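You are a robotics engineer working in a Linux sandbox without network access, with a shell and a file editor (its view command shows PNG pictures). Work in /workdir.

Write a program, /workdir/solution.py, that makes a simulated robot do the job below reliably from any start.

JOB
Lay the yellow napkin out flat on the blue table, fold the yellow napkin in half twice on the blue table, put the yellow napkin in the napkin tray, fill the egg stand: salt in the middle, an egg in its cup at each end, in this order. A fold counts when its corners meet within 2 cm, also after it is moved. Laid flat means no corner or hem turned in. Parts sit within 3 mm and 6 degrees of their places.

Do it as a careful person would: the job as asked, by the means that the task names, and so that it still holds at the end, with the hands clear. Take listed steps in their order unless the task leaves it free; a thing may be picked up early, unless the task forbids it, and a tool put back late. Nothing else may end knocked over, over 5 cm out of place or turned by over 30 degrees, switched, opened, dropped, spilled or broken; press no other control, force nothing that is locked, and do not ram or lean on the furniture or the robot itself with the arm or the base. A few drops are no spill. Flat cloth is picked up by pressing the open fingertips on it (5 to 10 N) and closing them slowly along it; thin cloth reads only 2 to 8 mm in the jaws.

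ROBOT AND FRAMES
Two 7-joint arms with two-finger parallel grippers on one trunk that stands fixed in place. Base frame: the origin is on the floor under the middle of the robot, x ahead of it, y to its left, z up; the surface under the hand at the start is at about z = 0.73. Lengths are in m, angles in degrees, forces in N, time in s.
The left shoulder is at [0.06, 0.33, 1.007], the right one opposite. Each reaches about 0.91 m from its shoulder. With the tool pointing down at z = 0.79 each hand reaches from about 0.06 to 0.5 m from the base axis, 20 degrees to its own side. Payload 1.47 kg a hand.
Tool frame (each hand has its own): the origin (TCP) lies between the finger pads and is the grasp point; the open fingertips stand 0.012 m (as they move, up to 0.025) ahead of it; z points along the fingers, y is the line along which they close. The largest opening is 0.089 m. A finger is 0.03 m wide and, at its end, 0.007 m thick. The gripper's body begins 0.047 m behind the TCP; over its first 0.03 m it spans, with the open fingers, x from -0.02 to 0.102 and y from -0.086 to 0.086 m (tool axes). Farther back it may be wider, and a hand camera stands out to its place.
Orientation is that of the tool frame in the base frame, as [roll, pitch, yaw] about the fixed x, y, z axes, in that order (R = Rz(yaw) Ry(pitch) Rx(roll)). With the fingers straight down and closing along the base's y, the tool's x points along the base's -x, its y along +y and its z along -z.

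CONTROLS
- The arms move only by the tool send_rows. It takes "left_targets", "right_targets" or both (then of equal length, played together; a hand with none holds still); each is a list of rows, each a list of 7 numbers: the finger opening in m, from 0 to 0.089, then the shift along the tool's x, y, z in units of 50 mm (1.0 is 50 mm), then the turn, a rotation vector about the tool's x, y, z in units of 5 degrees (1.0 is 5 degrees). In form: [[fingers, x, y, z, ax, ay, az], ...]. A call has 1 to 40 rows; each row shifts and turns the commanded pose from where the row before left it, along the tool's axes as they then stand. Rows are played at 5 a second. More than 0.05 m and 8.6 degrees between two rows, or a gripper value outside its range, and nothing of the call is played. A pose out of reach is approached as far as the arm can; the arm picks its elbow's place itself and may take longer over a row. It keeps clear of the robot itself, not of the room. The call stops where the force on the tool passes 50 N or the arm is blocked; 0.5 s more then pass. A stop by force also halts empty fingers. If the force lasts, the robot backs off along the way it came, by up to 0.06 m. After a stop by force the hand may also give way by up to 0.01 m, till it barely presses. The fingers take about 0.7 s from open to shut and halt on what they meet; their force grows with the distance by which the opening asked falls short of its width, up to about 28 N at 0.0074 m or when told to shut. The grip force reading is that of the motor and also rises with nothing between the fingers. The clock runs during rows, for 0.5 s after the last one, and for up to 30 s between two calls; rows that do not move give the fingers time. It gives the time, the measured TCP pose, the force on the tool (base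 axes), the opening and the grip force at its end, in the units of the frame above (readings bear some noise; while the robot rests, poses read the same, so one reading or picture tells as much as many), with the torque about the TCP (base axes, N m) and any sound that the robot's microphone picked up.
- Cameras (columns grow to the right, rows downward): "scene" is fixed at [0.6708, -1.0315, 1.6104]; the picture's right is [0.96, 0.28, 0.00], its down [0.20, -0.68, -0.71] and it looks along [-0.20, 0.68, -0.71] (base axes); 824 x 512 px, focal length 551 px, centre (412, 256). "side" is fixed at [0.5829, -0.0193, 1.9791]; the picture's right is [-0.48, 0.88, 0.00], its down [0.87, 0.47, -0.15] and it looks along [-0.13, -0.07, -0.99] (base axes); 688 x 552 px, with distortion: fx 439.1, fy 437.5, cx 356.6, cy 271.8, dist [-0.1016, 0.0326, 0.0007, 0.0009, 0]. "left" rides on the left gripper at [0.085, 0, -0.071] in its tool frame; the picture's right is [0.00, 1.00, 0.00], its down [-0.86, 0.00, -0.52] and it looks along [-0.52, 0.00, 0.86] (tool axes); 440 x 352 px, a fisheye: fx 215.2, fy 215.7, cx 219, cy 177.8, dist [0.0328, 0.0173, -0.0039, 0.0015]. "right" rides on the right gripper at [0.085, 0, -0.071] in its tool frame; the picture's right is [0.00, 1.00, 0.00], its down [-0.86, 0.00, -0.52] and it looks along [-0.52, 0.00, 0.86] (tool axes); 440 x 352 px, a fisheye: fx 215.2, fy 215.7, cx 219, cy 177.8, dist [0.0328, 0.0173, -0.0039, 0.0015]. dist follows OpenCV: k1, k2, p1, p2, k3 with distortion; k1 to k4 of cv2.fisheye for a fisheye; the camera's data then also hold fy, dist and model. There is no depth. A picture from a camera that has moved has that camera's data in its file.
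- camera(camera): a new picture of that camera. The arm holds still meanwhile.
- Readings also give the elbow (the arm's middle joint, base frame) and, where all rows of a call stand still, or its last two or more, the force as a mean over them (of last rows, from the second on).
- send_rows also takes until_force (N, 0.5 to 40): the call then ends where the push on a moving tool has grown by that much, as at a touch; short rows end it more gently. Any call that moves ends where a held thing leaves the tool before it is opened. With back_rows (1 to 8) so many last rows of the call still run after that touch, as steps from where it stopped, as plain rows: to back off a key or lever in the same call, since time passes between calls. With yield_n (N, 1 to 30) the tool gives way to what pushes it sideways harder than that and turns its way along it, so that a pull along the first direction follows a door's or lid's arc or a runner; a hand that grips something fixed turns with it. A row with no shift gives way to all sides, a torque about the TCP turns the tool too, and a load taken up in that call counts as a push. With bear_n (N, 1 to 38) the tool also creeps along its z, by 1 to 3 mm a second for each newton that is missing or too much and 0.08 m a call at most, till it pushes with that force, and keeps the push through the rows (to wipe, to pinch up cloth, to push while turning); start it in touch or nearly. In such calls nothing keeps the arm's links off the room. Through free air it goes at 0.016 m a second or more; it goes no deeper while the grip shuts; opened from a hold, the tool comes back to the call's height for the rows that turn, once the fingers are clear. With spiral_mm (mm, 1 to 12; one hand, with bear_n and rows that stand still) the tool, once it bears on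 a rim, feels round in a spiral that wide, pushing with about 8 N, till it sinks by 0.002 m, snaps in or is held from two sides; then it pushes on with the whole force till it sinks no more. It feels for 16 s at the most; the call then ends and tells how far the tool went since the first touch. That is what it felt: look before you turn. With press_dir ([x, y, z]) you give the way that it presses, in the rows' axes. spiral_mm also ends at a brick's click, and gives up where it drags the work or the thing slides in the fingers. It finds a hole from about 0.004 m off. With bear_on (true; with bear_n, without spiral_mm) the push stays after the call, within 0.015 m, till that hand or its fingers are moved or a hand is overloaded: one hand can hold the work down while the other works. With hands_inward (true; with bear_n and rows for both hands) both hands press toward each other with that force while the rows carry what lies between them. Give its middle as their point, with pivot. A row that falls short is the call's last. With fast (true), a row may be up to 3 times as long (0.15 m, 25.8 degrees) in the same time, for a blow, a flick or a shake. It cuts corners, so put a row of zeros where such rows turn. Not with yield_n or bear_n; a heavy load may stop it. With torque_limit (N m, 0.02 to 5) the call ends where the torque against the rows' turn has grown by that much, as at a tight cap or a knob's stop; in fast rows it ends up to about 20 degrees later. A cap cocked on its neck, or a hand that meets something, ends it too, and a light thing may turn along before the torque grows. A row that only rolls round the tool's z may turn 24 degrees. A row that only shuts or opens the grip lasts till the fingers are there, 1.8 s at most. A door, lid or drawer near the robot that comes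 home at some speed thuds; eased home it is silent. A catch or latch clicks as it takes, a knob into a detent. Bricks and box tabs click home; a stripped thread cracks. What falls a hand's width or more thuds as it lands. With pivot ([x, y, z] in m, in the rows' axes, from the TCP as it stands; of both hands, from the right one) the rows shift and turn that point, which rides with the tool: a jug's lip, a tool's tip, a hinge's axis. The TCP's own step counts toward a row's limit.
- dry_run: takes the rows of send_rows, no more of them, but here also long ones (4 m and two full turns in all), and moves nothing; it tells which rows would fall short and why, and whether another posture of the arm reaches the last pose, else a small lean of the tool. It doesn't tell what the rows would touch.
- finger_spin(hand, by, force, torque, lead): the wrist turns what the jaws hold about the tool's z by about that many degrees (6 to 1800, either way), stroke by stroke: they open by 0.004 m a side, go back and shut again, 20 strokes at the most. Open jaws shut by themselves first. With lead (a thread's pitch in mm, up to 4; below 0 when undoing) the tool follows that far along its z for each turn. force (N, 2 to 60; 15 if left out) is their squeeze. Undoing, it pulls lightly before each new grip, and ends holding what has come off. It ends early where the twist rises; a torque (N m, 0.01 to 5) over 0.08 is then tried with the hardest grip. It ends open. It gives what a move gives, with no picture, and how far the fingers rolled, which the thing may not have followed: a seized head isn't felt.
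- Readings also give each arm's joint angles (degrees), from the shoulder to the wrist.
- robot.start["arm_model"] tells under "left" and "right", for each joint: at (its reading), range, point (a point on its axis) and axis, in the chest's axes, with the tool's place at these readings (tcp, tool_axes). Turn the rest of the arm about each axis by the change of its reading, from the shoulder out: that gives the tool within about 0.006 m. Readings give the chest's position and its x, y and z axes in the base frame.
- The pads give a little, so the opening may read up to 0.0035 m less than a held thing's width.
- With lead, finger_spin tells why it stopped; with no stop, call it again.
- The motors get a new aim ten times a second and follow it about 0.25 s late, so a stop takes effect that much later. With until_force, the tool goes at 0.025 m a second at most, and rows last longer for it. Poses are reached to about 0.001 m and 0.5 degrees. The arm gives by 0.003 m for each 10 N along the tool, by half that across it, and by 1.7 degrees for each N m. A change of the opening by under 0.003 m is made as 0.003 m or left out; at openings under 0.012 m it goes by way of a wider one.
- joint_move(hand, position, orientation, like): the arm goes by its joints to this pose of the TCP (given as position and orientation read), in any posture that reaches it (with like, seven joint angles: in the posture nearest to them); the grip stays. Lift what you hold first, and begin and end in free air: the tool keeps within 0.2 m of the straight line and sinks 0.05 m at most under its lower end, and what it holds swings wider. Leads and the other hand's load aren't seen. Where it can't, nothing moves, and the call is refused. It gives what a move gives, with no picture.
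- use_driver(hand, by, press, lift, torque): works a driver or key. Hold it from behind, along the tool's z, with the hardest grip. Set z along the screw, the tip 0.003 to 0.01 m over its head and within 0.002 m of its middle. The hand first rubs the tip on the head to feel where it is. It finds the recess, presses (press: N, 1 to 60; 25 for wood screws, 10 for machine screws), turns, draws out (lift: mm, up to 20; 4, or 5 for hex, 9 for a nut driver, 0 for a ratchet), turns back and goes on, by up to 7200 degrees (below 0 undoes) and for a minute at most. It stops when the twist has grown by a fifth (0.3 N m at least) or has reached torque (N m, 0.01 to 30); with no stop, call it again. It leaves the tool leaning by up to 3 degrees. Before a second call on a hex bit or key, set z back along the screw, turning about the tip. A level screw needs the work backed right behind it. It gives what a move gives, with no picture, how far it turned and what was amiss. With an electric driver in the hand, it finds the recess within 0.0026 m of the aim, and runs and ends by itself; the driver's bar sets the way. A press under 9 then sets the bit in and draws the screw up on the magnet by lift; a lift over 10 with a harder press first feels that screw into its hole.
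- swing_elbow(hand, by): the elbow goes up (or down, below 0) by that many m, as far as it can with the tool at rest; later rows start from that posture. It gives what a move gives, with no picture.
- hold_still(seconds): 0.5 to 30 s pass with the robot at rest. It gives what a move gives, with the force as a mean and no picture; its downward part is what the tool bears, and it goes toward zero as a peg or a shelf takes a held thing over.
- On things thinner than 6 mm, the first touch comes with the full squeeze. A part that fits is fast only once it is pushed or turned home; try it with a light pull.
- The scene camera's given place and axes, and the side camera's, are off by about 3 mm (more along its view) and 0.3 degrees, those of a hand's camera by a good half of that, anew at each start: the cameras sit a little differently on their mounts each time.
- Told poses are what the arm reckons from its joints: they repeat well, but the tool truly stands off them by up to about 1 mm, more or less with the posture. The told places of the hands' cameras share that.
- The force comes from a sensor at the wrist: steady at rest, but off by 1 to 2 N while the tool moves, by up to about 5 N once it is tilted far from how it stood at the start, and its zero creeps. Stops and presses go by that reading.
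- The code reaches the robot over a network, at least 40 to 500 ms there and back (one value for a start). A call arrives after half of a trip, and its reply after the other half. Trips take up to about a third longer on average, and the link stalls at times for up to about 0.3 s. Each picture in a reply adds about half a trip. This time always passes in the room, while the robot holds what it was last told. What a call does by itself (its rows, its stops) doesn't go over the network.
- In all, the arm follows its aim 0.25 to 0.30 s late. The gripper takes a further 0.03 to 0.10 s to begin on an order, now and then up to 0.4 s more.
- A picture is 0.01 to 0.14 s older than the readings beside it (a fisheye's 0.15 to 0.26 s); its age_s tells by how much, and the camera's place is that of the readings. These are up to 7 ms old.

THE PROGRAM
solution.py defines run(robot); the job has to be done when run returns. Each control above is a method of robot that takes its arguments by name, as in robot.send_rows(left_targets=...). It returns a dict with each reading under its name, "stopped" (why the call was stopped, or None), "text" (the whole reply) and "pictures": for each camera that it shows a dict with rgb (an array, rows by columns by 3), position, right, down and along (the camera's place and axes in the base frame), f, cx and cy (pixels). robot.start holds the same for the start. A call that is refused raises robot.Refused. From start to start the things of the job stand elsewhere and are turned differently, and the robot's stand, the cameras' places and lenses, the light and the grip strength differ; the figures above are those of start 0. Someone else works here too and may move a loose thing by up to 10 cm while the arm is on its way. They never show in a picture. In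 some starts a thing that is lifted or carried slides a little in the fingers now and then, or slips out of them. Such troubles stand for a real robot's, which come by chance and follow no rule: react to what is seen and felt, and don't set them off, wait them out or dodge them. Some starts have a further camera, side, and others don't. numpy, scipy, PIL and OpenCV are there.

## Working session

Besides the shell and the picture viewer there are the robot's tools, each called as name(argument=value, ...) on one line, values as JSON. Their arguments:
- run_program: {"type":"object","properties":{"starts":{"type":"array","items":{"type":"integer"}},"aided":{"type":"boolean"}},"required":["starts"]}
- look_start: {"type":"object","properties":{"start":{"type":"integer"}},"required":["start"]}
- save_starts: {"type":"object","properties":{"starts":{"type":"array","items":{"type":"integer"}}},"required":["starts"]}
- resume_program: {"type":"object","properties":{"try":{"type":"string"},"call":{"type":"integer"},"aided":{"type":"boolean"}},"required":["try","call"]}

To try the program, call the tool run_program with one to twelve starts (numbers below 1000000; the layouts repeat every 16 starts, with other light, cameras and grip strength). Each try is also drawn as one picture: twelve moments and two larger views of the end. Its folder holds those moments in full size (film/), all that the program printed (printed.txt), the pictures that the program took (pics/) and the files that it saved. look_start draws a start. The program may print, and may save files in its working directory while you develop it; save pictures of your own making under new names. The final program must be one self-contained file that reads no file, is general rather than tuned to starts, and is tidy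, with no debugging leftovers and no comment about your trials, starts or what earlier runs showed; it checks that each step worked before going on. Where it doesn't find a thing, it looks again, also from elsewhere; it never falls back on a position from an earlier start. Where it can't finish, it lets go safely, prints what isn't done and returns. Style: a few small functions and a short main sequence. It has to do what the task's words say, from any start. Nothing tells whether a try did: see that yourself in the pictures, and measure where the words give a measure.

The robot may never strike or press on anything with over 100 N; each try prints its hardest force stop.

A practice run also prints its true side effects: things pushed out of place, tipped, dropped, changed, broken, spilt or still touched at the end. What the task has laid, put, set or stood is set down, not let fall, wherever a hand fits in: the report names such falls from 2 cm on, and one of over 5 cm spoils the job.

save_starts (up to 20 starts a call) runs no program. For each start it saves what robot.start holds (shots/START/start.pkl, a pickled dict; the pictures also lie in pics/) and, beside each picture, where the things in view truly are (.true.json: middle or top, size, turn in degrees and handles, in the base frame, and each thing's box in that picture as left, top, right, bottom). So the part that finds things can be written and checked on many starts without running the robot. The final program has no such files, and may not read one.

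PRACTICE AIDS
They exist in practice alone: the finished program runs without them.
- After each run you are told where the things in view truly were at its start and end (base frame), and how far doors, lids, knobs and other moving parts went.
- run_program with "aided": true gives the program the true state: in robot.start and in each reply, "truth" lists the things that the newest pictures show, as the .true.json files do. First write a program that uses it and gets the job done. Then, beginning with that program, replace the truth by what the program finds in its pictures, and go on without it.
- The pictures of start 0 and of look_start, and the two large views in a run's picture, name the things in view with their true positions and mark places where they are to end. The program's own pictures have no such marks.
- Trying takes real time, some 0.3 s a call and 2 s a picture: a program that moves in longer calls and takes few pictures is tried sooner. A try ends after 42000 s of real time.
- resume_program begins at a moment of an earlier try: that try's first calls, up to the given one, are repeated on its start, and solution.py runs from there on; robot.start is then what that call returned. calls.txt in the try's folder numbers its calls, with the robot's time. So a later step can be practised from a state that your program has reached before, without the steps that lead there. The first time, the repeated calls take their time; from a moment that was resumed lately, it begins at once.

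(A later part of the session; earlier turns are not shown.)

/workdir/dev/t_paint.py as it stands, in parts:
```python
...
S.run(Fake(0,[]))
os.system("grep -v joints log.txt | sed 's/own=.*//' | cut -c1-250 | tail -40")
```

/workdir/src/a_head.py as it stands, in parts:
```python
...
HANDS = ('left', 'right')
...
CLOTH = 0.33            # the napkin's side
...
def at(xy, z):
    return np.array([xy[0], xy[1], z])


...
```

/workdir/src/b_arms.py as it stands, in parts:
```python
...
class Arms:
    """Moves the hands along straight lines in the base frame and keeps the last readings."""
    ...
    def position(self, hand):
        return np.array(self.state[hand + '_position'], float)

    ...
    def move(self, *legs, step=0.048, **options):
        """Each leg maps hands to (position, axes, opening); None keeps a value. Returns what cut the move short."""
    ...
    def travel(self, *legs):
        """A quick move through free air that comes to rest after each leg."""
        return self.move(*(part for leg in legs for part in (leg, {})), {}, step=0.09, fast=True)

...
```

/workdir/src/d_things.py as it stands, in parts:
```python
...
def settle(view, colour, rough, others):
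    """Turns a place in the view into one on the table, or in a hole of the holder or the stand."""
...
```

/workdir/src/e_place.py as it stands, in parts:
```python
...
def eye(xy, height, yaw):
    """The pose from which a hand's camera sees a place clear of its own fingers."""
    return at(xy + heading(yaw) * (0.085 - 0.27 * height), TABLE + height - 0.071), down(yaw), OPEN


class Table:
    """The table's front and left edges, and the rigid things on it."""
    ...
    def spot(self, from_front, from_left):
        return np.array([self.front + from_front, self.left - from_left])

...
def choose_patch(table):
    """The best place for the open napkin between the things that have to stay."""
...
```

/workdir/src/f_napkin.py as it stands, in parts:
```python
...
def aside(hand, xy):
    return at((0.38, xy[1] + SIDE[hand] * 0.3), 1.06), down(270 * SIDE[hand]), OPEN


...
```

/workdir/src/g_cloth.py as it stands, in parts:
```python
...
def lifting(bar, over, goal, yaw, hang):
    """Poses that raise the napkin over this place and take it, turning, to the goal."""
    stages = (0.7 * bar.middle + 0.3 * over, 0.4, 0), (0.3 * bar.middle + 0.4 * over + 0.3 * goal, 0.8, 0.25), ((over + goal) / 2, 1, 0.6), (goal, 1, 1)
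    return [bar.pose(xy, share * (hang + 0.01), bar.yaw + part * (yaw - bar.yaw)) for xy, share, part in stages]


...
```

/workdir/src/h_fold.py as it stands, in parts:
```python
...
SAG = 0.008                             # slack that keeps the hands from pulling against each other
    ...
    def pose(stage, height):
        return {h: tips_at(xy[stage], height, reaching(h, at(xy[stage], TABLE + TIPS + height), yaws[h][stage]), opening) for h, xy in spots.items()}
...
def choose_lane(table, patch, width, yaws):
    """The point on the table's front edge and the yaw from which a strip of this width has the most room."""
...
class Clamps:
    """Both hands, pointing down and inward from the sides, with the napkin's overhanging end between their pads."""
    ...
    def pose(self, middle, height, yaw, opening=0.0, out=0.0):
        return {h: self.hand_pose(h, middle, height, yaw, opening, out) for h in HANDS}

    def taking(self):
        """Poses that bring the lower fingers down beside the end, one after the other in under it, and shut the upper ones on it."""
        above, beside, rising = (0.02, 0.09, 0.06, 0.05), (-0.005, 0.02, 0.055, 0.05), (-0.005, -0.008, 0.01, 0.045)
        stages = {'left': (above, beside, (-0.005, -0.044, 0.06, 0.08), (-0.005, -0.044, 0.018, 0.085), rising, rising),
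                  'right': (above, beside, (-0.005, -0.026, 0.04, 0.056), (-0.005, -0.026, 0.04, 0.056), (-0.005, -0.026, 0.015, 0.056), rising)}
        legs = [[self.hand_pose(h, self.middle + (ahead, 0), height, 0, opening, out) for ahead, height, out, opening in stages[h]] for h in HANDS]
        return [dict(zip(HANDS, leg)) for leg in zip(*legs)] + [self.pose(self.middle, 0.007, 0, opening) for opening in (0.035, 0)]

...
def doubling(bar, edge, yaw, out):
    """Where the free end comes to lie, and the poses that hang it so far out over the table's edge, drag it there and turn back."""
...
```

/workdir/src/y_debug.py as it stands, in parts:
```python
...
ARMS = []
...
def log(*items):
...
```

```bash
cd /workdir && for p in "115 290 327" "118 296 334" "121 324 361" "120 268 309" "115 219 253"; do set -- $p; echo "=== $1"; grep -v "changed by as much" runs/054_start$1/log.txt | awk -v a=$2 -v b=$3 '$1>=a && $1<=b' | grep -v -E "quad|opened|forces|TRUTH| view |over " | cut -c1-170; done
```

```text
=== 115
 291.1 joints [19, -19, 13, 120, 4, 78, 120] [24, -4, -9, 103, 0, 81, 105]
 291.1 QUARTER 0.026 [0.1747, 0.1684, 0.1569, 0.1936] [0.0205, 0.0049, 0.0026, 0.0039]
 298.2 BAR -0.000   0 0.000 [0.0] facing 1.000 {1: 7, 2: 24}
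 311.3 pinch [('l', [0.417, -0.104], 90, [0.0, 0.0])] [0.0023] [0.0023]
 321.4 STOP stopped in row 26 (left hand): the arm was blocked
 321.4 tips [[0.7605, -0.1858, 0.7907]] [0.002]
 322.5 STOP stopped in row 2 (left hand): the arm was blocked
 323.6 STOP stopped in row 3 (left hand): the arm was blocked
 326.9 joints [38, -19, -4, 121, -1, 78, 125] [24, -3, -9, 102, -1, 81, 105]
 326.9 UNFOLD 0.064 0.229
 326.9 BAR 1.663   35 0.209 [0.06, 0.0] facing 0.988 {1: 8, 2: 23}
=== 118
 296.7 joints [51, -29, -23, 126, -11, 81, 123] [6, 19, 21, 75, -7, 87, 115]
 296.7 HALF 0.015 [0.3318, 0.1519, 0.3387, 0.1473] [0.0151, 0.0004, 0.0063, 0.0038]
 296.7 QUARTER 0.171 [0.3318, 0.1519, 0.3387, 0.1473] [0.0151, 0.0004, 0.0063, 0.0038]
 296.7 BAR -0.000   -8 0.000 [0.0] facing 0.990 {1: 7, 2: 24}
 312.3 pinch [('l', [0.45, 0.05], 90, [0.0, 0.0])] [0.002] [0.002]
 321.4 tips [[0.7567, -0.1216, 0.7433]] [0.002]
 324.7 STOP stopped in row 5 (left hand): the arm was blocked
 328.0 WOUND left [-48.0, 16.0, 84.0, 98.0, 164.0, -81.0, -51.0] [22.0, 0.0, 0.0, 110.0, 0.0, 70.0, 112.0] [0.001, 0.0015, 0.0002]
 333.1 UNWOUND left [20.0, -26.0, 2.0, 127.0, 1.0, 79.0, 111.0]
 333.1 joints [20, -26, 2, 127, 1, 79, 111] [4, 19, 22, 76, -7, 87, 116]
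 333.1 UNFOLD 0.147 0.267
 333.1 BAR 2.307   -19 0.143 [0.45, 1.0] facing -0.182 {1: 8, 2: 23}
=== 121
 324.0 joints [0, -29, 12, 128, 6, 80, 100] [26, 5, 3, 92, 0, 82, 119]
 324.0 QUARTER 0.017 [0.1785, 0.1679, 0.1667, 0.1713] [0.0172, 0.0028, 0.0016, 0.0054]
 331.1 BAR -0.000   0 0.000 [0.0] facing 1.000 {1: 7, 2: 24}
 344.6 pinch [('l', [0.409, 0.01], 90, [0.0, 0.0])] [0.0039] [0.0039]
 353.8 tips [[0.7587, -0.0595, 0.7407]] [0.0039]
 357.7 STOP stopped in row 10 (left hand): the arm was blocked
 360.9 joints [2, -29, 11, 128, 5, 81, 100] [24, 6, 4, 92, 0, 82, 119]
 360.9 UNFOLD 0.065 0.154
 360.9 BAR 2.841   -23 0.124 [1.0, 0.0] facing 0.998 {1: 8, 2: 23}
=== 120
 268.9 joints [35, -32, -18, 129, -9, 81, 111] [4, 0, 30, 98, 0, 82, 124]
 268.9 QUARTER 0.014 [0.1723, 0.17, 0.1717, 0.173] [0.0139, 0.0117, 0.0, 0.0005]
 275.3 BAR -0.000   0 0.000 [0.0] facing 1.000 {1: 7, 2: 24}
 288.7 pinch [('l', [0.372, 0.04], 90, [0.0, 0.0])] [0.008] [0.002]
 297.8 tips [[0.7235, -0.0365, 0.738]] [0.002]
 304.8 WOUND left [125.0, 49.0, -136.0, 127.0, 31.0, 92.0, 69.0] [11.0, 0.0, 0.0, 110.0, 0.0, 70.0, 101.0] [-0.0006, -0.0013, -0.0009]
 308.6 UNWOUND left [10.0, -30.0, 1.0, 129.0, 0.0, 81.0, 101.0]
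 308.6 joints [10, -30, 1, 129, 0, 81, 101] [2, 0, 32, 98, 0, 82, 124]
 308.6 UNFOLD 0.117 0.282
 308.6 BAR 3.522   -38 0.168 [0.0, 1.0] facing 0.881 {1: 8, 2: 23}
=== 115
 219.2 joints [76, -24, -35, 120, -13, 80, 136] [29, -3, -14, 102, 0, 81, 106]
 219.2 FOLD out 0.045 {'left': 48, 'right': 55} [0.3055, -0.188] span 0.086
 222.7 unmoved 0.982
 229.9 STOP stopped in row 19 (left hand): the arm was blocked (forearm on something outside)
 229.9 under [-0.3, 0.2, 0.0] [0.7, -0.3, 2.8]
 229.9 shut [-0.3, 0.2, 0.0] [0.7, -0.3, 2.8]
 231.3 STOP stopped in row 2 (left hand): the arm was blocked (forearm on something outside)
 233.8 WOUND left [157.0, -40.0, -85.0, 91.0, 141.0, -92.0, -19.0] [34.0, 0.0, 0.0, 110.0, 0.0, 70.0, 124.0] [0.0005, 0.0005, -0.0008]
 238.6 UNWOUND left [32.0, -19.0, 1.0, 121.0, 0.0, 78.0, 123.0]
 238.6 joints [32, -19, 1, 121, 0, 78, 123] [24, -3, -9, 102, 0, 81, 105]
 238.6 FOLD out 0.045 {'left': 48, 'right': 55} [0.3055, -0.1888] span 0.084
 242.2 unmoved 0.984
 247.5 STOP stopped in row 13 (right hand): the force on the tool passed its limit at 50 N (the readings are from after the stop)
 247.5 under [0.5, -0.8, 1.0] [-0.7, 0.6, 3.4]
 247.5 shut [0.5, -0.8, 1.0] [-0.7, 0.6, 3.4]
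 252.6 joints [33, -19, 1, 121, 0, 78, 124] [20, -3, -5, 102, 0, 81, 105]
 252.6 FOLD out 0.045 {'left': 48, 'right': 55} [0.3055, -0.1891] span 0.084
```

```bash
cd /workdir && cat x.sh build.sh; cat > exp/e55.py <<'E'


def posture(arms, tag):
    log('POSTURE', tag, *(np.round(arms.state[h + '_joint angles']).astype(int) for h in HANDS), *(np.round(arms.state[h + '_elbow'], 3) for h in HANDS),
        *(np.round(arms.position(h), 3) for h in HANDS))


def run(robot):
    arms = Arms(robot)
    ARMS.append(arms)
    try:
        table = Table(arms)
        patch = choose_patch(table)
        log('PATCH', patch.centre, patch.yaw, table.front, table.left)
        table.front = round((table.front - 0.02) / 0.05) * 0.05 + 0.02
        edge, _ = choose_lane(table, patch, CLOTH - 0.03, [0])
        for variant in range(2):
            xy = np.clip(patch.centre, table.spot(0.1, 0.8), table.spot(0.26, 0.25))
            arms.settle({'right': eye(xy, 0.42, -270), 'left': aside('left', (0, min(xy[1], table.left - 0.4)))})
            posture(arms, 'view')
            bar = Clamps(table.front, edge[1] + np.array([0.08, -0.08]), (48, 55))
            above, beside, below, under, *rising, raised, shut = bar.taking()
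            arms.travel(above)
            posture(arms, 'above')
            if variant:
                for h in HANDS:
                    r = robot.swing_elbow(hand=h, by=0.3)
                    arms.state.update(r)
                    log(r['text'][:300].replace('\n', ' | '))
                posture(arms, 'swung')
            for tag, legs, step in (('beside', [beside], 0.048), ('under', [below, under], 0.012), ('shut', [*rising, raised, shut], 0.012)):
                arms.move(*legs, step=step)
                posture(arms, tag)
            bar.span -= SAG
            over, edge2 = bar.middle + (0.08, 0), bar.middle + (0.02, 0)
            end, legs = doubling(bar, edge2, 0, 0.045 if not variant else 0.045 + 0.035 * (table.front > 0.3))
            for k, leg in enumerate([bar.pose(bar.middle + (0.008, 0), 0.045, 0)] + lifting(bar, over, edge2, 0, bar.hang)[:-1] + legs):
                stopped = arms.move(leg, step=0.04)
                posture(arms, f'leg{k}')
                if stopped:
                    break
            arms.move({h: (at(arms.position(h), 1.0),) for h in HANDS})
    except Exception:
        import traceback
        log(*traceback.format_exc().split('\n')[-6:])
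E
sh x.sh exp/e55.py && python3 -c "import solution"
```

```text
cat src/[a-y]_*.py "$@" > solution.py; python3 -c "import solution"
cd /workdir; cat src/[a-z]_*.py > solution.py; python3 -c "import solution"
```

run_program(starts=[112,117,120,115,114,122], aided=true)

```text
start 112: the program ran to its end; ended at 76 s after 41 calls; force stops 0; side effects: none; picture: runs/055_start112/film.png
truly, at the start (base frame, m): yellow napkin middle [0.49, -0.239, 0.754], its own corners [[0.557, -0.243, 0.731], [0.499, -0.328, 0.733], [0.45, -0.306, 0.731], [0.51, -0.154, 0.731]], 19% lying open; blue table top [0.551, -0.215, 0.73], turned -90.0 degrees; tray top [0.43, -0.536, 0.736], turned -84.0 degrees; egg cup middle [0.474, 0.206, 0.753], turned -118.0 degrees; boiled egg middle [0.346, 0.148, 0.762], turned -98.0 degrees; egg cup middle [0.442, -0.053, 0.753], turned 177.0 degrees; boiled egg middle [0.454, 0.088, 0.758], turned -89.0 degrees; salt shaker middle [0.361, -0.059, 0.76], turned 162.0 degrees; pulp egg holder middle [0.341, 0.111, 0.74], turned -98.0 degrees; egg stand middle [0.565, 0.12, 0.74], turned -90.0 degrees; napkin tray middle [0.43, -0.536, 0.744], turned -84.0 degrees; radio tuning knob middle [0.599, 0.531, 0.956], turned to 0.0 degrees (shut 0.0, open 270.0)
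truly, at the end (base frame, m): yellow napkin middle [0.49, -0.239, 0.754], its own corners [[0.557, -0.243, 0.731], [0.499, -0.328, 0.733], [0.45, -0.306, 0.731], [0.51, -0.154, 0.731]], 19% lying open; blue table top [0.551, -0.215, 0.73], turned -90.0 degrees; tray top [0.43, -0.536, 0.736], turned -84.0 degrees; egg cup middle [0.474, 0.206, 0.753], turned -118.0 degrees; boiled egg middle [0.346, 0.148, 0.762], turned -98.0 degrees; egg cup middle [0.442, -0.053, 0.753], turned 177.0 degrees; boiled egg middle [0.454, 0.088, 0.758], turned -89.0 degrees; salt shaker middle [0.361, -0.059, 0.76], turned 163.0 degrees; pulp egg holder middle [0.341, 0.111, 0.74], turned -98.0 degrees; egg stand middle [0.565, 0.12, 0.74], turned -90.0 degrees; napkin tray middle [0.43, -0.536, 0.744], turned -84.0 degrees
truly, parts that move: radio tuning knob turns from 0 (shut) to 270 (open) degrees: 0 at the start, 0 to 0 on the way, 0 at the end; radio volume knob turns from 0 (shut) to 270 (open) degrees: 0 at the start, 0 to 0 on the way, 0 at the end; terrace window handle turns from 0 (shut) to 90 (open) degrees: 0 at the start, 0 to 0 on the way, 0 at the end

start 117: the program ran to its end; ended at 61 s after 41 calls; force stops 0; side effects: none; picture: runs/055_start117/film.png
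truly, at the start (base frame, m): yellow napkin middle [0.441, -0.096, 0.751], its own corners [[0.516, -0.093, 0.731], [0.486, -0.186, 0.731], [0.426, -0.164, 0.731], [0.433, 0.031, 0.731]], 21% lying open; blue table top [0.551, -0.115, 0.73], turned -90.0 degrees; tray top [0.452, -0.367, 0.736], turned -117.0 degrees; egg cup middle [0.428, 0.334, 0.753], turned -98.0 degrees; boiled egg middle [0.327, 0.326, 0.758], turned 25.0 degrees; egg cup middle [0.352, 0.102, 0.753], turned 173.0 degrees; boiled egg middle [0.328, 0.242, 0.75], turned -71.0 degrees; salt shaker middle [0.49, 0.053, 0.76], turned 147.0 degrees; pulp egg holder middle [0.419, 0.221, 0.74], turned -97.0 degrees; egg stand middle [0.565, 0.22, 0.74], turned -90.0 degrees; napkin tray middle [0.452, -0.367, 0.744], turned -117.0 degrees
truly, at the end (base frame, m): yellow napkin middle [0.441, -0.096, 0.751], its own corners [[0.516, -0.093, 0.731], [0.486, -0.186, 0.731], [0.426, -0.164, 0.731], [0.433, 0.031, 0.731]], 21% lying open; blue table top [0.551, -0.115, 0.73], turned -90.0 degrees; tray top [0.452, -0.367, 0.736], turned -117.0 degrees; egg cup middle [0.428, 0.334, 0.753], turned -98.0 degrees; boiled egg middle [0.327, 0.326, 0.758], turned 25.0 degrees; egg cup middle [0.326, 0.12, 0.753], turned -130.0 degrees; boiled egg middle [0.328, 0.242, 0.75], turned -71.0 degrees; salt shaker middle [0.49, 0.053, 0.76], turned 147.0 degrees; pulp egg holder middle [0.419, 0.221, 0.74], turned -97.0 degrees; egg stand middle [0.565, 0.22, 0.74], turned -90.0 degrees; napkin tray middle [0.452, -0.367, 0.744], turned -117.0 degrees
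truly, parts that move: terrace window handle turns from 0 (shut) to 90 (open) degrees: 0 at the start, 0 to 0 on the way, 0 at the end; radio tuning knob turns from 0 (shut) to 270 (open) degrees: 0 at the start, 0 to 0 on the way, 0 at the end

start 120: the program ran to its end; ended at 73 s after 42 calls; force stops 0; side effects: none; picture: runs/055_start120/film.png
truly, at the start (base frame, m): yellow napkin middle [0.485, -0.098, 0.751], its own corners [[0.549, -0.125, 0.731], [0.49, -0.2, 0.731], [0.411, -0.128, 0.733], [0.476, 0.02, 0.731]], 19% lying open; blue table top [0.551, -0.065, 0.73], turned -90.0 degrees; tray top [0.56, -0.363, 0.736], turned -90.0 degrees; egg cup middle [0.475, 0.34, 0.753], turned 97.0 degrees; boiled egg middle [0.402, 0.391, 0.758], turned -10.0 degrees; egg cup middle [0.381, 0.051, 0.753], turned 180.0 degrees; boiled egg middle [0.289, 0.247, 0.758], turned -165.0 degrees; salt shaker middle [0.434, 0.254, 0.76], turned -173.0 degrees; pulp egg holder middle [0.35, 0.27, 0.74], turned -90.0 degrees; egg stand middle [0.565, 0.27, 0.74], turned -90.0 degrees; radio tuning knob middle [0.599, 0.681, 0.956], turned to 0.0 degrees (shut 0.0, open 270.0); radio volume knob middle [0.599, 0.728, 0.956], turned to 0.0 degrees (shut 0.0, open 270.0)
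truly, at the end (base frame, m): yellow napkin middle [0.485, -0.098, 0.751], its own corners [[0.549, -0.125, 0.731], [0.49, -0.2, 0.731], [0.411, -0.128, 0.733], [0.476, 0.02, 0.731]], 19% lying open; blue table top [0.551, -0.065, 0.73], turned -90.0 degrees; tray top [0.56, -0.363, 0.736], turned -90.0 degrees; egg cup middle [0.475, 0.34, 0.753], turned 97.0 degrees; boiled egg middle [0.402, 0.391, 0.758], turned -10.0 degrees; egg cup middle [0.381, 0.051, 0.753], turned 180.0 degrees; boiled egg middle [0.289, 0.247, 0.758], turned -165.0 degrees; salt shaker middle [0.434, 0.254, 0.76], turned -173.0 degrees; pulp egg holder middle [0.35, 0.27, 0.74], turned -90.0 degrees; egg stand middle [0.565, 0.27, 0.74], turned -90.0 degrees; napkin tray middle [0.56, -0.363, 0.744], turned -90.0 degrees
truly, parts that move: radio tuning knob turns from 0 (shut) to 270 (open) degrees: 0 at the start, 0 to 0 on the way, 0 at the end; radio volume knob turns from 0 (shut) to 270 (open) degrees: 0 at the start, 0 to 0 on the way, 0 at the end; terrace window handle turns from 0 (shut) to 90 (open) degrees: 0 at the start, 0 to 0 on the way, 0 at the end

start 115: the program ran to its end; ended at 73 s after 41 calls; force stops 0; side effects: none; picture: runs/055_start115/film.png
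truly, at the start (base frame, m): yellow napkin middle [0.527, -0.235, 0.749], its own corners [[0.6, -0.24, 0.731], [0.586, -0.324, 0.734], [0.511, -0.295, 0.731], [0.529, -0.136, 0.731]], 23% lying open; blue table top [0.601, -0.215, 0.73], turned -90.0 degrees; tray top [0.605, -0.518, 0.736], turned -95.0 degrees; egg cup middle [0.522, 0.104, 0.753], turned -3.0 degrees; boiled egg middle [0.345, 0.152, 0.758], turned 54.0 degrees; egg cup middle [0.594, -0.033, 0.753], turned 9.0 degrees; boiled egg middle [0.422, -0.063, 0.758], turned -116.0 degrees; salt shaker middle [0.435, 0.258, 0.76], turned 151.0 degrees; pulp egg holder middle [0.4, 0.12, 0.74], turned -90.0 degrees; egg stand middle [0.615, 0.12, 0.74], turned -90.0 degrees
truly, at the end (base frame, m): yellow napkin middle [0.527, -0.235, 0.749], its own corners [[0.6, -0.24, 0.731], [0.586, -0.324, 0.734], [0.511, -0.295, 0.731], [0.529, -0.136, 0.731]], 23% lying open; blue table top [0.601, -0.215, 0.73], turned -90.0 degrees; tray top [0.605, -0.518, 0.736], turned -95.0 degrees; egg cup middle [0.522, 0.104, 0.753], turned -3.0 degrees; boiled egg middle [0.345, 0.152, 0.758], turned 54.0 degrees; egg cup middle [0.594, -0.033, 0.753], turned 9.0 degrees; boiled egg middle [0.422, -0.063, 0.758], turned -116.0 degrees; salt shaker middle [0.435, 0.258, 0.76], turned 151.0 degrees; pulp egg holder middle [0.4, 0.12, 0.74], turned -90.0 degrees; egg stand middle [0.615, 0.12, 0.74], turned -90.0 degrees; napkin tray middle [0.605, -0.518, 0.744], turned -95.0 degrees
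truly, parts that move: radio tuning knob turns from 0 (shut) to 270 (open) degrees: 0 at the start, 0 to 0 on the way, 0 at the end; terrace window handle turns from 0 (shut) to 90 (open) degrees: 0 at the start, 0 to 0 on the way, 0 at the end

start 114: the program ran to its end; ended at 73 s after 41 calls; force stops 0; side effects: none; picture: runs/055_start114/film.png
truly, at the start (base frame, m): yellow napkin middle [0.553, -0.116, 0.75], its own corners [[0.618, -0.109, 0.731], [0.605, -0.201, 0.731], [0.535, -0.185, 0.731], [0.562, -0.022, 0.731]], 18% lying open; blue table top [0.601, -0.115, 0.73], turned -90.0 degrees; tray top [0.604, -0.388, 0.736], turned -91.0 degrees; egg cup middle [0.508, 0.334, 0.753], turned 92.0 degrees; boiled egg middle [0.319, 0.29, 0.758], turned 144.0 degrees; egg cup middle [0.511, 0.165, 0.753], turned 174.0 degrees; boiled egg middle [0.382, -0.007, 0.758], turned -58.0 degrees; salt shaker middle [0.348, 0.071, 0.76], turned -87.0 degrees; pulp egg holder middle [0.4, 0.22, 0.74], turned -90.0 degrees; egg stand middle [0.615, 0.22, 0.74], turned -90.0 degrees; napkin tray middle [0.604, -0.388, 0.744], turned -91.0 degrees; radio tuning knob middle [0.649, 0.631, 0.956], turned to 0.0 degrees (shut 0.0, open 270.0)
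truly, at the end (base frame, m): yellow napkin middle [0.553, -0.116, 0.75], its own corners [[0.618, -0.109, 0.731], [0.605, -0.201, 0.731], [0.535, -0.185, 0.731], [0.562, -0.022, 0.731]], 18% lying open; blue table top [0.601, -0.115, 0.73], turned -90.0 degrees; tray top [0.604, -0.388, 0.736], turned -91.0 degrees; egg cup middle [0.508, 0.334, 0.753], turned 92.0 degrees; boiled egg middle [0.319, 0.29, 0.758], turned 144.0 degrees; egg cup middle [0.511, 0.165, 0.753], turned 174.0 degrees; boiled egg middle [0.382, -0.007, 0.758], turned -58.0 degrees; salt shaker middle [0.346, 0.071, 0.76], turned -86.0 degrees; pulp egg holder middle [0.4, 0.22, 0.74], turned -90.0 degrees; egg stand middle [0.615, 0.22, 0.74], turned -90.0 degrees; napkin tray middle [0.604, -0.388, 0.744], turned -91.0 degrees
truly, parts that move: radio tuning knob turns from 0 (shut) to 270 (open) degrees: 0 at the start, 0 to 0 on the way, 0 at the end; terrace window handle turns from 0 (shut) to 90 (open) degrees: 0 at the start, 0 to 0 on the way, 0 at the end

start 122: the program ran to its end; ended at 75 s after 43 calls; force stops 0; side effects: none; picture: runs/055_start122/film.png
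truly, at the start (base frame, m): yellow napkin middle [0.613, -0.121, 0.754], its own corners [[0.644, -0.15, 0.731], [0.582, -0.214, 0.731], [0.576, -0.161, 0.757], [0.643, 0.006, 0.732]], 17% lying open; blue table top [0.651, -0.165, 0.73], turned -90.0 degrees; tray top [0.63, -0.507, 0.736], turned -95.0 degrees; egg cup middle [0.584, 0.235, 0.753], turned -3.0 degrees; boiled egg middle [0.5, 0.274, 0.758], turned -174.0 degrees; egg cup middle [0.589, 0.133, 0.753], turned 89.0 degrees; boiled egg middle [0.442, 0.044, 0.762], turned -106.0 degrees; salt shaker middle [0.464, 0.184, 0.76], turned -172.0 degrees; pulp egg holder middle [0.453, 0.08, 0.74], turned -106.0 degrees; egg stand middle [0.665, 0.17, 0.74], turned -90.0 degrees; radio tuning knob middle [0.699, 0.581, 0.956], turned to 0.0 degrees (shut 0.0, open 270.0)
truly, at the end (base frame, m): yellow napkin middle [0.613, -0.121, 0.754], its own corners [[0.644, -0.15, 0.731], [0.582, -0.214, 0.731], [0.576, -0.161, 0.757], [0.643, 0.006, 0.732]], 17% lying open; blue table top [0.651, -0.165, 0.73], turned -90.0 degrees; tray top [0.63, -0.507, 0.736], turned -95.0 degrees; egg cup middle [0.584, 0.235, 0.753], turned -3.0 degrees; boiled egg middle [0.5, 0.274, 0.758], turned -174.0 degrees; egg cup middle [0.589, 0.133, 0.753], turned 89.0 degrees; boiled egg middle [0.442, 0.044, 0.762], turned -106.0 degrees; salt shaker middle [0.464, 0.184, 0.76], turned -172.0 degrees; pulp egg holder middle [0.453, 0.08, 0.74], turned -106.0 degrees; napkin tray middle [0.63, -0.507, 0.744], turned -95.0 degrees; egg stand middle [0.665, 0.17, 0.74], turned -90.0 degrees
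truly, parts that move: radio tuning knob turns from 0 (shut) to 270 (open) degrees: 0 at the start, 0 to 0 on the way, 0 at the end; terrace window handle turns from 0 (shut) to 90 (open) degrees: 0 at the start, 0 to 0 on the way, 0 at the end
```

```bash
cd /workdir; for s in 117 112 115; do echo "=== $s"; cut -c1-210 runs/055_start$s/log.txt | sed 's/, /,/g; s/POSTURE //'; done
```

```text
=== 117
   3.0 PATCH [0.487,-0.04] -8 0.272 0.400
   8.2 view [-10,-31,17,129,9,81,93] [35,4,-4,93,0,82,121] [-0.046,0.297,1.283] [0.123,-0.29,1.295] [0.379,0.261,1.06] [0.487,-0.068,1.08]
  10.3 above [37,-21,-6,165,68,41,-22] [61,-31,-36,169,35,32,2] [0.019,0.368,1.299] [0.031,-0.445,1.28] [0.275,0.081,0.854] [0.275,-0.111,0.853]
  11.9 beside [41,-5,-10,170,109,45,-72] [72,-15,-29,171,96,17,-50] [0.086,0.32,1.303] [0.074,-0.37,1.302] [0.246,0.082,0.784] [0.245,-0.108,0.783]
  14.6 under [50,14,0,155,130,34,-78] [73,3,-28,164,116,29,-68] [0.138,0.237,1.279] [0.102,-0.277,1.297] [0.245,0.02,0.724] [0.245,-0.089,0.739]
  17.0 shut [43,8,-5,163,121,47,-80] [73,-1,-26,163,112,25,-60] [0.13,0.271,1.29] [0.094,-0.295,1.301] [0.25,0.045,0.754] [0.25,-0.074,0.758]
  17.8 leg0 [43,-2,-4,164,115,42,-70] [73,-11,-25,165,95,18,-43] [0.093,0.304,1.302] [0.078,-0.347,1.304] [0.258,0.04,0.791] [0.258,-0.07,0.796]
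  19.0 leg1 [38,-16,-8,160,78,49,-24] [56,-22,-25,158,44,44,5] [0.042,0.354,1.303] [0.042,-0.397,1.297] [0.278,0.04,0.878] [0.28,-0.069,0.882]
  20.5 leg2 [35,-35,-7,155,59,56,1] [48,-36,-17,148,30,60,23] [-0.037,0.407,1.278] [-0.016,-0.437,1.274] [0.292,0.04,1.009] [0.294,-0.07,1.015]
  21.5 leg3 [33,-40,-5,149,53,58,7] [47,-40,-14,141,25,63,28] [-0.061,0.415,1.265] [-0.031,-0.447,1.265] [0.302,0.04,1.076] [0.301,-0.07,1.081]
  23.4 leg4 [34,-36,-10,149,58,78,27] [50,-31,-23,137,38,86,36] [-0.044,0.412,1.274] [0.006,-0.428,1.283] [0.236,0.04,1.071] [0.24,-0.07,1.076]
  24.8 leg5 [36,-19,-12,159,67,67,1] [52,-19,-28,151,44,69,16] [0.028,0.367,1.301] [0.048,-0.385,1.299] [0.235,0.041,0.923] [0.238,-0.07,0.926]
  26.6 leg6 [39,-18,-7,159,83,40,-37] [52,-26,-18,160,42,31,0] [0.031,0.361,1.302] [0.021,-0.406,1.292] [0.32,0.041,0.896] [0.321,-0.07,0.902]
  28.2 leg7 [33,16,-17,123,77,55,-39] [52,14,-34,123,58,50,-22] [0.178,0.272,1.274] [0.151,-0.261,1.282] [0.514,0.041,0.877] [0.513,-0.07,0.881]
  29.3 leg8 [34,10,-15,133,80,52,-42] [55,5,-33,134,57,42,-21] [0.15,0.285,1.287] [0.123,-0.289,1.295] [0.464,0.04,0.871] [0.465,-0.069,0.876]
  30.3 leg9 [36,7,-13,141,86,48,-48] [57,1,-30,142,61,36,-24] [0.137,0.289,1.292] [0.109,-0.303,1.299] [0.42,0.041,0.846] [0.42,-0.071,0.852]
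  31.3 leg10 [37,8,-11,146,93,47,-56] [58,1,-28,149,71,32,-33] [0.139,0.284,1.29] [0.107,-0.301,1.299] [0.38,0.04,0.814] [0.379,-0.07,0.819]
  35.0 view [-2,-30,11,129,6,81,97] [36,4,-5,93,1,82,121] [-0.043,0.316,1.286] [0.123,-0.29,1.295] [0.38,0.26,1.059] [0.487,-0.068,1.079]
  37.1 above [49,-22,-18,166,65,37,-20] [58,-30,-33,169,36,33,0] [0.031,0.389,1.297] [0.027,-0.439,1.282] [0.274,0.081,0.854] [0.274,-0.112,0.853]
  38.0 time: 38.0 | left_position: [0.2746,0.081,0.8534] | left_orientation: [138.1,9.2,-0.1] | left_force: [0.0,0.2,1.2] | left_torque: [0.1,-0.02,0.0] | left_width: 0.0496 | left_grasp_force: 0.0 |
  39.0 time: 39.0 | left_position: [0.2746,0.081,0.8534] | left_orientation: [138.1,9.2,-0.1] | left_force: [0.3,-0.2,1.3] | left_torque: [0.15,0.02,-0.04] | left_width: 0.0496 | left_grasp_force: 0.
  39.0 swung [49,-22,-18,166,65,37,-20] [50,-28,-24,168,43,36,-5] [0.031,0.389,1.297] [0.017,-0.415,1.289] [0.275,0.081,0.853] [0.275,-0.112,0.854]
  40.2 beside [55,-6,-24,170,109,44,-73] [77,-16,-34,171,95,16,-50] [0.088,0.327,1.303] [0.079,-0.377,1.3] [0.245,0.082,0.784] [0.245,-0.108,0.784]
  42.8 under [64,14,-13,156,129,37,-74] [78,4,-33,164,116,29,-67] [0.124,0.228,1.28] [0.1,-0.275,1.297] [0.245,0.019,0.726] [0.245,-0.088,0.739]
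  45.2 shut [57,8,-18,163,122,49,-79] [78,-1,-31,163,112,24,-60] [0.124,0.262,1.29] [0.094,-0.296,1.301] [0.25,0.045,0.752] [0.25,-0.074,0.758]
  46.2 leg0 [57,-2,-18,164,115,42,-70] [82,-13,-34,165,94,16,-43] [0.095,0.307,1.302] [0.086,-0.355,1.303] [0.258,0.04,0.792] [0.258,-0.071,0.796]
  47.4 leg1 [54,-17,-24,161,76,45,-23] [59,-23,-28,158,42,43,5] [0.056,0.373,1.302] [0.046,-0.403,1.295] [0.279,0.04,0.876] [0.281,-0.069,0.882]
  48.8 leg2 [46,-36,-16,155,54,51,5] [50,-36,-19,148,28,59,25] [-0.022,0.435,1.273] [-0.014,-0.444,1.272] [0.291,0.041,1.01] [0.292,-0.07,1.016]
  49.8 leg3 [44,-41,-13,150,48,53,12] [50,-40,-16,141,24,63,29] [-0.043,0.446,1.261] [-0.026,-0.453,1.264] [0.303,0.041,1.076] [0.302,-0.07,1.08]
  51.6 leg4 [45,-39,-18,150,54,72,30] [54,-32,-26,137,37,84,38] [-0.031,0.443,1.267] [0.01,-0.438,1.28] [0.235,0.04,1.072] [0.239,-0.07,1.077]
  53.0 leg5 [49,-20,-24,159,64,63,2] [55,-19,-30,151,43,69,16] [0.04,0.386,1.299] [0.05,-0.389,1.299] [0.236,0.04,0.922] [0.238,-0.07,0.925]
  54.9 leg6 [52,-19,-19,159,80,36,-36] [56,-27,-22,161,40,30,2] [0.042,0.381,1.3] [0.026,-0.415,1.29] [0.32,0.041,0.897] [0.32,-0.07,0.902]
  56.7 leg7 [45,18,-30,123,80,59,-40] [54,14,-36,123,58,50,-22] [0.174,0.253,1.271] [0.151,-0.259,1.282] [0.514,0.04,0.876] [0.514,-0.07,0.881]
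  57.7 leg8 [48,11,-29,133,81,54,-42] [57,5,-34,134,57,43,-21] [0.145,0.274,1.287] [0.123,-0.289,1.295] [0.464,0.04,0.872] [0.465,-0.07,0.877]
  59.0 leg9 [49,8,-27,141,86,50,-48] [58,2,-32,142,61,37,-25] [0.134,0.28,1.291] [0.111,-0.3,1.299] [0.42,0.04,0.846] [0.421,-0.07,0.85]
  60.0 leg10 [50,8,-25,147,94,48,-56] [60,1,-29,149,72,31,-33] [0.134,0.275,1.29] [0.107,-0.301,1.3] [0.38,0.041,0.813] [0.38,-0.07,0.819]
=== 112
   3.9 PATCH [0.457,-0.19] 0 0.272 0.300
   9.6 view [3,-20,26,120,9,79,116] [38,-14,-19,112,-5,81,110] [0.003,0.31,1.298] [0.053,-0.357,1.303] [0.38,0.11,1.06] [0.456,-0.218,1.08]
  12.0 above [37,-2,17,148,87,30,-20] [42,-52,-62,170,-11,54,8] [0.082,0.295,1.302] [-0.069,-0.507,1.209] [0.275,-0.058,0.854] [0.274,-0.252,0.854]
  13.4 beside [39,9,17,151,133,35,-74] [39,-56,-90,181,-48,40,10] [0.126,0.257,1.288] [-0.095,-0.524,1.172] [0.245,-0.058,0.784] [0.245,-0.247,0.784]
  16.7 under [51,27,14,131,140,20,-76] [71,-40,-117,179,-55,13,13] [0.163,0.183,1.244] [0.037,-0.541,1.216] [0.244,-0.121,0.725] [0.245,-0.23,0.738]
  19.3 shut [45,20,12,142,139,36,-80] [66,-44,-106,180,-55,18,19] [0.157,0.216,1.264] [0.018,-0.545,1.209] [0.25,-0.096,0.753] [0.25,-0.213,0.758]
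  20.3 leg0 [44,13,14,143,132,31,-70] [52,-55,-88,180,-47,33,21] [0.135,0.239,1.28] [-0.047,-0.55,1.176] [0.258,-0.098,0.791] [0.258,-0.21,0.796]
  21.7 leg1 [37,2,14,142,96,39,-23] [65,-65,-71,162,-24,61,35] [0.1,0.283,1.298] [-0.006,-0.584,1.147] [0.279,-0.1,0.878] [0.281,-0.209,0.882]
  23.4 leg2 [36,-16,14,140,75,42,3] [66,-71,-50,150,-13,75,44] [0.029,0.337,1.303] [-0.011,-0.589,1.135] [0.29,-0.1,1.009] [0.292,-0.21,1.015]
  24.7 leg3 [34,-21,14,136,66,44,9] [68,-71,-42,142,-11,78,45] [0.006,0.352,1.299] [-0.004,-0.588,1.141] [0.302,-0.1,1.076] [0.302,-0.209,1.081]
  26.6 leg4 [36,-19,9,136,73,64,28] [72,-65,-52,139,6,93,57] [0.017,0.351,1.301] [0.019,-0.583,1.159] [0.236,-0.099,1.072] [0.239,-0.21,1.077]
  28.2 leg5 [37,-2,10,143,86,56,2] [70,-63,-71,155,-8,78,44] [0.086,0.298,1.302] [0.019,-0.584,1.157] [0.234,-0.101,0.922] [0.238,-0.21,0.926]
  30.2 leg6 [39,0,14,140,101,30,-38] [60,-68,-66,165,-31,52,32] [0.093,0.287,1.3] [-0.029,-0.582,1.138] [0.32,-0.099,0.895] [0.321,-0.21,0.902]
  32.7 leg7 [30,25,4,111,79,40,-29] [102,-56,-93,129,-30,46,25] [0.206,0.241,1.251] [0.162,-0.559,1.167] [0.514,-0.099,0.878] [0.513,-0.211,0.88]
  34.6 leg8 [31,20,7,120,85,37,-34] [93,-55,-89,139,-30,44,26] [0.184,0.248,1.265] [0.126,-0.568,1.174] [0.466,-0.099,0.871] [0.467,-0.209,0.876]
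  35.8 leg9 [33,18,10,126,95,34,-43] [86,-56,-89,149,-34,39,27] [0.173,0.247,1.269] [0.095,-0.574,1.173] [0.42,-0.099,0.846] [0.42,-0.209,0.851]
  37.0 leg10 [34,19,11,130,105,33,-53] [82,-54,-92,157,-38,33,26] [0.174,0.241,1.267] [0.077,-0.573,1.177] [0.38,-0.099,0.814] [0.38,-0.21,0.82]
  41.2 view [9,-19,22,120,7,78,118] [61,-17,-39,112,-11,82,115] [0.007,0.319,1.3] [0.066,-0.386,1.299] [0.381,0.11,1.06] [0.458,-0.218,1.079]
  43.5 above [47,-2,7,148,87,30,-20] [51,-70,-76,168,-35,62,26] [0.084,0.295,1.302] [-0.072,-0.573,1.118] [0.274,-0.058,0.853] [0.274,-0.251,0.853]
  44.6 time: 44.6 | left_position: [0.2744,-0.0577,0.853] | left_orientation: [138.0,9.2,0.0] | left_force: [-0.1,0.3,-0.2] | left_torque: [-0.07,0.0,0.02] | left_width: 0.0496 | left_grasp_force: 0.
  46.7 time: 46.7 | left_position: [0.2745,-0.0578,0.8529] | left_orientation: [138.0,9.2,0.0] | left_force: [-0.1,0.1,-0.2] | left_torque: [-0.03,0.0,0.01] | left_width: 0.0496 | left_grasp_force: 0
  46.7 swung [47,-2,7,148,87,30,-20] [6,-31,-17,168,30,59,-24] [0.084,0.295,1.302] [-0.044,-0.356,1.285] [0.274,-0.058,0.853] [0.275,-0.251,0.853]
  49.6 beside [48,9,7,151,133,36,-72] [38,-79,-102,178,-70,60,24] [0.12,0.252,1.288] [-0.136,-0.549,1.054] [0.245,-0.058,0.784] [0.245,-0.247,0.783]
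  52.5 under [56,27,9,132,138,22,-73] [51,-75,-120,175,-88,50,31] [0.154,0.179,1.246] [-0.087,-0.584,1.056] [0.245,-0.12,0.726] [0.244,-0.229,0.738]
  55.2 shut [50,20,8,143,138,36,-77] [52,-77,-115,176,-86,51,36] [0.148,0.212,1.265] [-0.08,-0.589,1.05] [0.25,-0.095,0.753] [0.25,-0.214,0.758]
  56.2 leg0 [50,13,9,143,133,32,-70] [51,-82,-101,177,-74,57,38] [0.129,0.235,1.281] [-0.084,-0.589,1.039] [0.258,-0.099,0.791] [0.258,-0.21,0.796]
  57.5 leg1 [43,2,8,142,96,39,-23] [71,-86,-78,160,-42,73,52] [0.099,0.283,1.298] [0.012,-0.622,1.04] [0.278,-0.1,0.878] [0.281,-0.211,0.883]
  59.9 leg2 [42,-15,8,140,74,41,2] [78,-86,-54,149,-26,82,58] [0.035,0.342,1.303] [0.043,-0.623,1.059] [0.291,-0.099,1.009] [0.292,-0.21,1.014]
  61.0 leg3 [40,-21,10,136,64,41,11] [82,-83,-44,141,-24,84,59] [0.012,0.359,1.299] [0.057,-0.618,1.081] [0.301,-0.1,1.076] [0.302,-0.21,1.081]
  63.0 leg4 [41,-19,4,137,72,63,28] [84,-80,-54,139,-5,93,71] [0.023,0.357,1.301] [0.07,-0.616,1.088] [0.236,-0.099,1.072] [0.239,-0.21,1.077]
  65.3 leg5 [42,-2,5,143,86,56,3] [76,-83,-76,154,-23,83,60] [0.086,0.3,1.302] [0.039,-0.623,1.057] [0.236,-0.1,0.922] [0.238,-0.21,0.926]
  67.3 leg6 [45,0,8,140,100,29,-37] [69,-87,-73,163,-50,65,47] [0.092,0.288,1.3] [0.001,-0.62,1.036] [0.32,-0.099,0.897] [0.32,-0.21,0.901]
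  69.9 leg7 [34,25,-1,111,81,42,-30] [102,-80,-87,126,-55,62,42] [0.203,0.233,1.25] [0.172,-0.601,1.06] [0.513,-0.101,0.876] [0.512,-0.212,0.881]
  71.8 leg8 [36,20,2,119,86,38,-34] [95,-80,-86,136,-55,59,43] [0.18,0.242,1.265] [0.137,-0.613,1.06] [0.466,-0.099,0.871] [0.466,-0.208,0.876]
  73.0 leg9 [38,18,4,126,96,35,-42] [87,-81,-88,146,-60,57,45] [0.169,0.242,1.27] [0.099,-0.621,1.054] [0.42,-0.099,0.845] [0.42,-0.21,0.851]
  74.1 leg10 [39,19,6,131,106,34,-53] [81,-81,-94,154,-65,54,44] [0.168,0.235,1.268] [0.067,-0.625,1.047] [0.379,-0.1,0.814] [0.38,-0.21,0.82]
=== 115
   3.8 PATCH [0.507,-0.182] 0 0.322 0.298
   9.4 view [46,-19,-11,120,-4,78,127] [58,-4,-41,102,-3,81,107] [0.035,0.371,1.301] [0.1,-0.332,1.302] [0.379,0.118,1.06] [0.508,-0.209,1.078]
  11.8 above [80,7,-31,137,83,35,-18] [58,-55,-77,159,-23,55,14] [0.101,0.253,1.292] [-0.022,-0.555,1.184] [0.325,-0.085,0.854] [0.325,-0.279,0.853]
  13.1 beside [79,17,-27,143,125,42,-62] [53,-50,-91,171,-35,36,5] [0.108,0.207,1.274] [-0.032,-0.541,1.196] [0.296,-0.085,0.784] [0.295,-0.274,0.784]
  16.4 under [82,33,-21,126,123,32,-50] [75,-43,-112,170,-41,18,6] [0.107,0.135,1.227] [0.051,-0.55,1.207] [0.294,-0.147,0.724] [0.296,-0.256,0.738]
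  18.9 shut [80,27,-25,135,130,44,-62] [71,-44,-104,171,-38,21,9] [0.113,0.162,1.247] [0.04,-0.549,1.208] [0.3,-0.122,0.753] [0.3,-0.24,0.758]
  19.9 leg0 [80,21,-25,135,123,39,-56] [61,-50,-88,171,-35,31,13] [0.109,0.188,1.264] [-0.002,-0.55,1.198] [0.308,-0.127,0.791] [0.307,-0.238,0.797]
  21.3 leg1 [74,11,-27,132,93,46,-20] [69,-54,-75,153,-17,60,25] [0.112,0.238,1.285] [0.026,-0.564,1.188] [0.329,-0.126,0.877] [0.331,-0.236,0.882]
  22.9 leg2 [75,-5,-26,130,69,40,4] [66,-59,-56,141,-9,76,32] [0.088,0.317,1.303] [0.005,-0.565,1.182] [0.342,-0.126,1.009] [0.343,-0.237,1.016]
  24.0 leg3 [73,-11,-23,126,57,37,12] [66,-60,-48,135,-8,78,34] [0.077,0.345,1.304] [-0.001,-0.563,1.182] [0.352,-0.126,1.077] [0.352,-0.237,1.081]
  25.9 leg4 [72,-9,-27,127,68,60,29] [72,-53,-58,129,7,98,46] [0.082,0.337,1.304] [0.034,-0.551,1.205] [0.285,-0.127,1.071] [0.289,-0.237,1.076]
  27.8 leg5 [71,8,-28,132,85,61,4] [74,-51,-76,144,-4,80,33] [0.11,0.258,1.291] [0.05,-0.556,1.201] [0.286,-0.126,0.922] [0.288,-0.237,0.926]
  29.7 leg6 [79,10,-31,130,96,35,-33] [64,-56,-70,156,-22,49,20] [0.105,0.242,1.288] [0.002,-0.562,1.184] [0.37,-0.127,0.897] [0.37,-0.237,0.902]
  32.3 leg7 [58,39,-34,97,91,58,-25] [109,-52,-101,118,-21,49,16] [0.199,0.16,1.208] [0.187,-0.536,1.181] [0.564,-0.126,0.877] [0.564,-0.237,0.882]
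  34.2 leg8 [64,33,-34,107,93,54,-29] [100,-50,-96,129,-21,46,15] [0.172,0.168,1.23] [0.15,-0.547,1.19] [0.516,-0.126,0.87] [0.515,-0.237,0.876]
  35.3 leg9 [67,29,-31,115,97,49,-35] [93,-49,-94,139,-22,40,15] [0.157,0.173,1.24] [0.123,-0.552,1.196] [0.469,-0.126,0.846] [0.47,-0.238,0.852]
  36.5 leg10 [68,29,-29,120,105,47,-42] [88,-50,-96,148,-27,34,15] [0.151,0.169,1.241] [0.105,-0.558,1.192] [0.43,-0.127,0.814] [0.43,-0.237,0.82]
  41.2 view [54,-20,-17,121,-6,78,129] [67,-5,-50,102,-3,81,108] [0.042,0.38,1.3] [0.1,-0.337,1.302] [0.38,0.118,1.06] [0.507,-0.211,1.078]
  43.6 above [94,9,-45,137,85,37,-18] [60,-60,-79,158,-29,58,19] [0.091,0.244,1.29] [-0.022,-0.571,1.161] [0.326,-0.086,0.853] [0.326,-0.28,0.853]
  44.6 time: 44.6 | left_position: [0.3265,-0.0859,0.8534] | left_orientation: [138.1,9.1,0.4] | left_force: [-0.4,-0.3,0.6] | left_torque: [0.06,-0.07,0.06] | left_width: 0.0504 | left_grasp_force: 
  46.5 time: 46.5 | left_position: [0.3265,-0.0859,0.8533] | left_orientation: [138.1,9.1,0.4] | left_force: [-0.3,-0.1,0.4] | left_torque: [0.02,-0.05,0.04] | left_width: 0.0504 | left_grasp_force: 
  46.5 swung [94,9,-45,137,85,37,-18] [23,-20,-36,158,25,56,-25] [0.091,0.244,1.29] [0.015,-0.382,1.297] [0.326,-0.086,0.853] [0.326,-0.28,0.853]
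  48.0 beside [92,19,-40,143,125,45,-58] [29,-18,-42,171,40,36,-46] [0.089,0.194,1.27] [0.03,-0.387,1.298] [0.295,-0.085,0.784] [0.295,-0.273,0.784]
  51.3 under [95,36,-35,127,124,38,-44] [43,2,-46,166,71,39,-70] [0.071,0.119,1.217] [0.12,-0.325,1.299] [0.295,-0.147,0.725] [0.295,-0.257,0.738]
  53.8 shut [92,30,-37,136,131,49,-57] [43,-6,-43,168,64,35,-59] [0.085,0.146,1.24] [0.09,-0.351,1.302] [0.3,-0.122,0.753] [0.301,-0.24,0.758]
  55.0 leg0 [92,24,-38,136,124,44,-53] [37,-20,-40,170,43,34,-39] [0.086,0.173,1.259] [0.031,-0.394,1.296] [0.308,-0.127,0.791] [0.308,-0.237,0.796]
  56.3 leg1 [88,13,-42,132,95,49,-19] [29,-20,-34,153,27,63,-13] [0.098,0.227,1.284] [0.024,-0.383,1.298] [0.328,-0.126,0.877] [0.329,-0.237,0.882]
  57.9 leg2 [88,-6,-40,130,68,39,4] [25,-32,-28,140,22,80,0] [0.094,0.322,1.303] [-0.033,-0.401,1.281] [0.342,-0.126,1.011] [0.343,-0.237,1.015]
  59.0 leg3 [89,-13,-38,127,52,34,15] [26,-37,-25,134,21,82,4] [0.092,0.356,1.302] [-0.054,-0.411,1.27] [0.351,-0.126,1.075] [0.352,-0.236,1.082]
  60.9 leg4 [92,-17,-39,132,63,50,33] [25,-31,-29,133,25,108,18] [0.095,0.377,1.299] [-0.031,-0.4,1.282] [0.25,-0.127,1.071] [0.254,-0.238,1.077]
  62.5 leg5 [92,3,-44,138,88,57,4] [26,-20,-33,149,23,88,2] [0.094,0.274,1.297] [0.018,-0.382,1.297] [0.251,-0.126,0.922] [0.253,-0.237,0.926]
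  64.4 leg6 [95,12,-48,131,99,39,-33] [29,-27,-32,156,28,51,-18] [0.091,0.23,1.286] [-0.007,-0.4,1.288] [0.37,-0.126,0.896] [0.369,-0.238,0.902]
  66.9 leg7 [67,44,-46,97,97,65,-24] [33,20,-39,115,53,66,-35] [0.184,0.134,1.194] [0.194,-0.283,1.269] [0.562,-0.129,0.876] [0.564,-0.237,0.882]
  68.8 leg8 [73,37,-46,107,97,60,-29] [35,11,-39,126,50,60,-35] [0.157,0.145,1.219] [0.158,-0.302,1.287] [0.516,-0.125,0.871] [0.516,-0.237,0.876]
  70.0 leg9 [78,34,-46,115,102,56,-34] [37,5,-39,137,50,54,-38] [0.136,0.146,1.228] [0.133,-0.317,1.295] [0.47,-0.126,0.846] [0.47,-0.237,0.851]
  71.2 leg10 [81,33,-43,121,108,53,-40] [37,3,-38,145,54,49,-44] [0.126,0.145,1.231] [0.126,-0.321,1.297] [0.43,-0.127,0.815] [0.43,-0.237,0.82]
```

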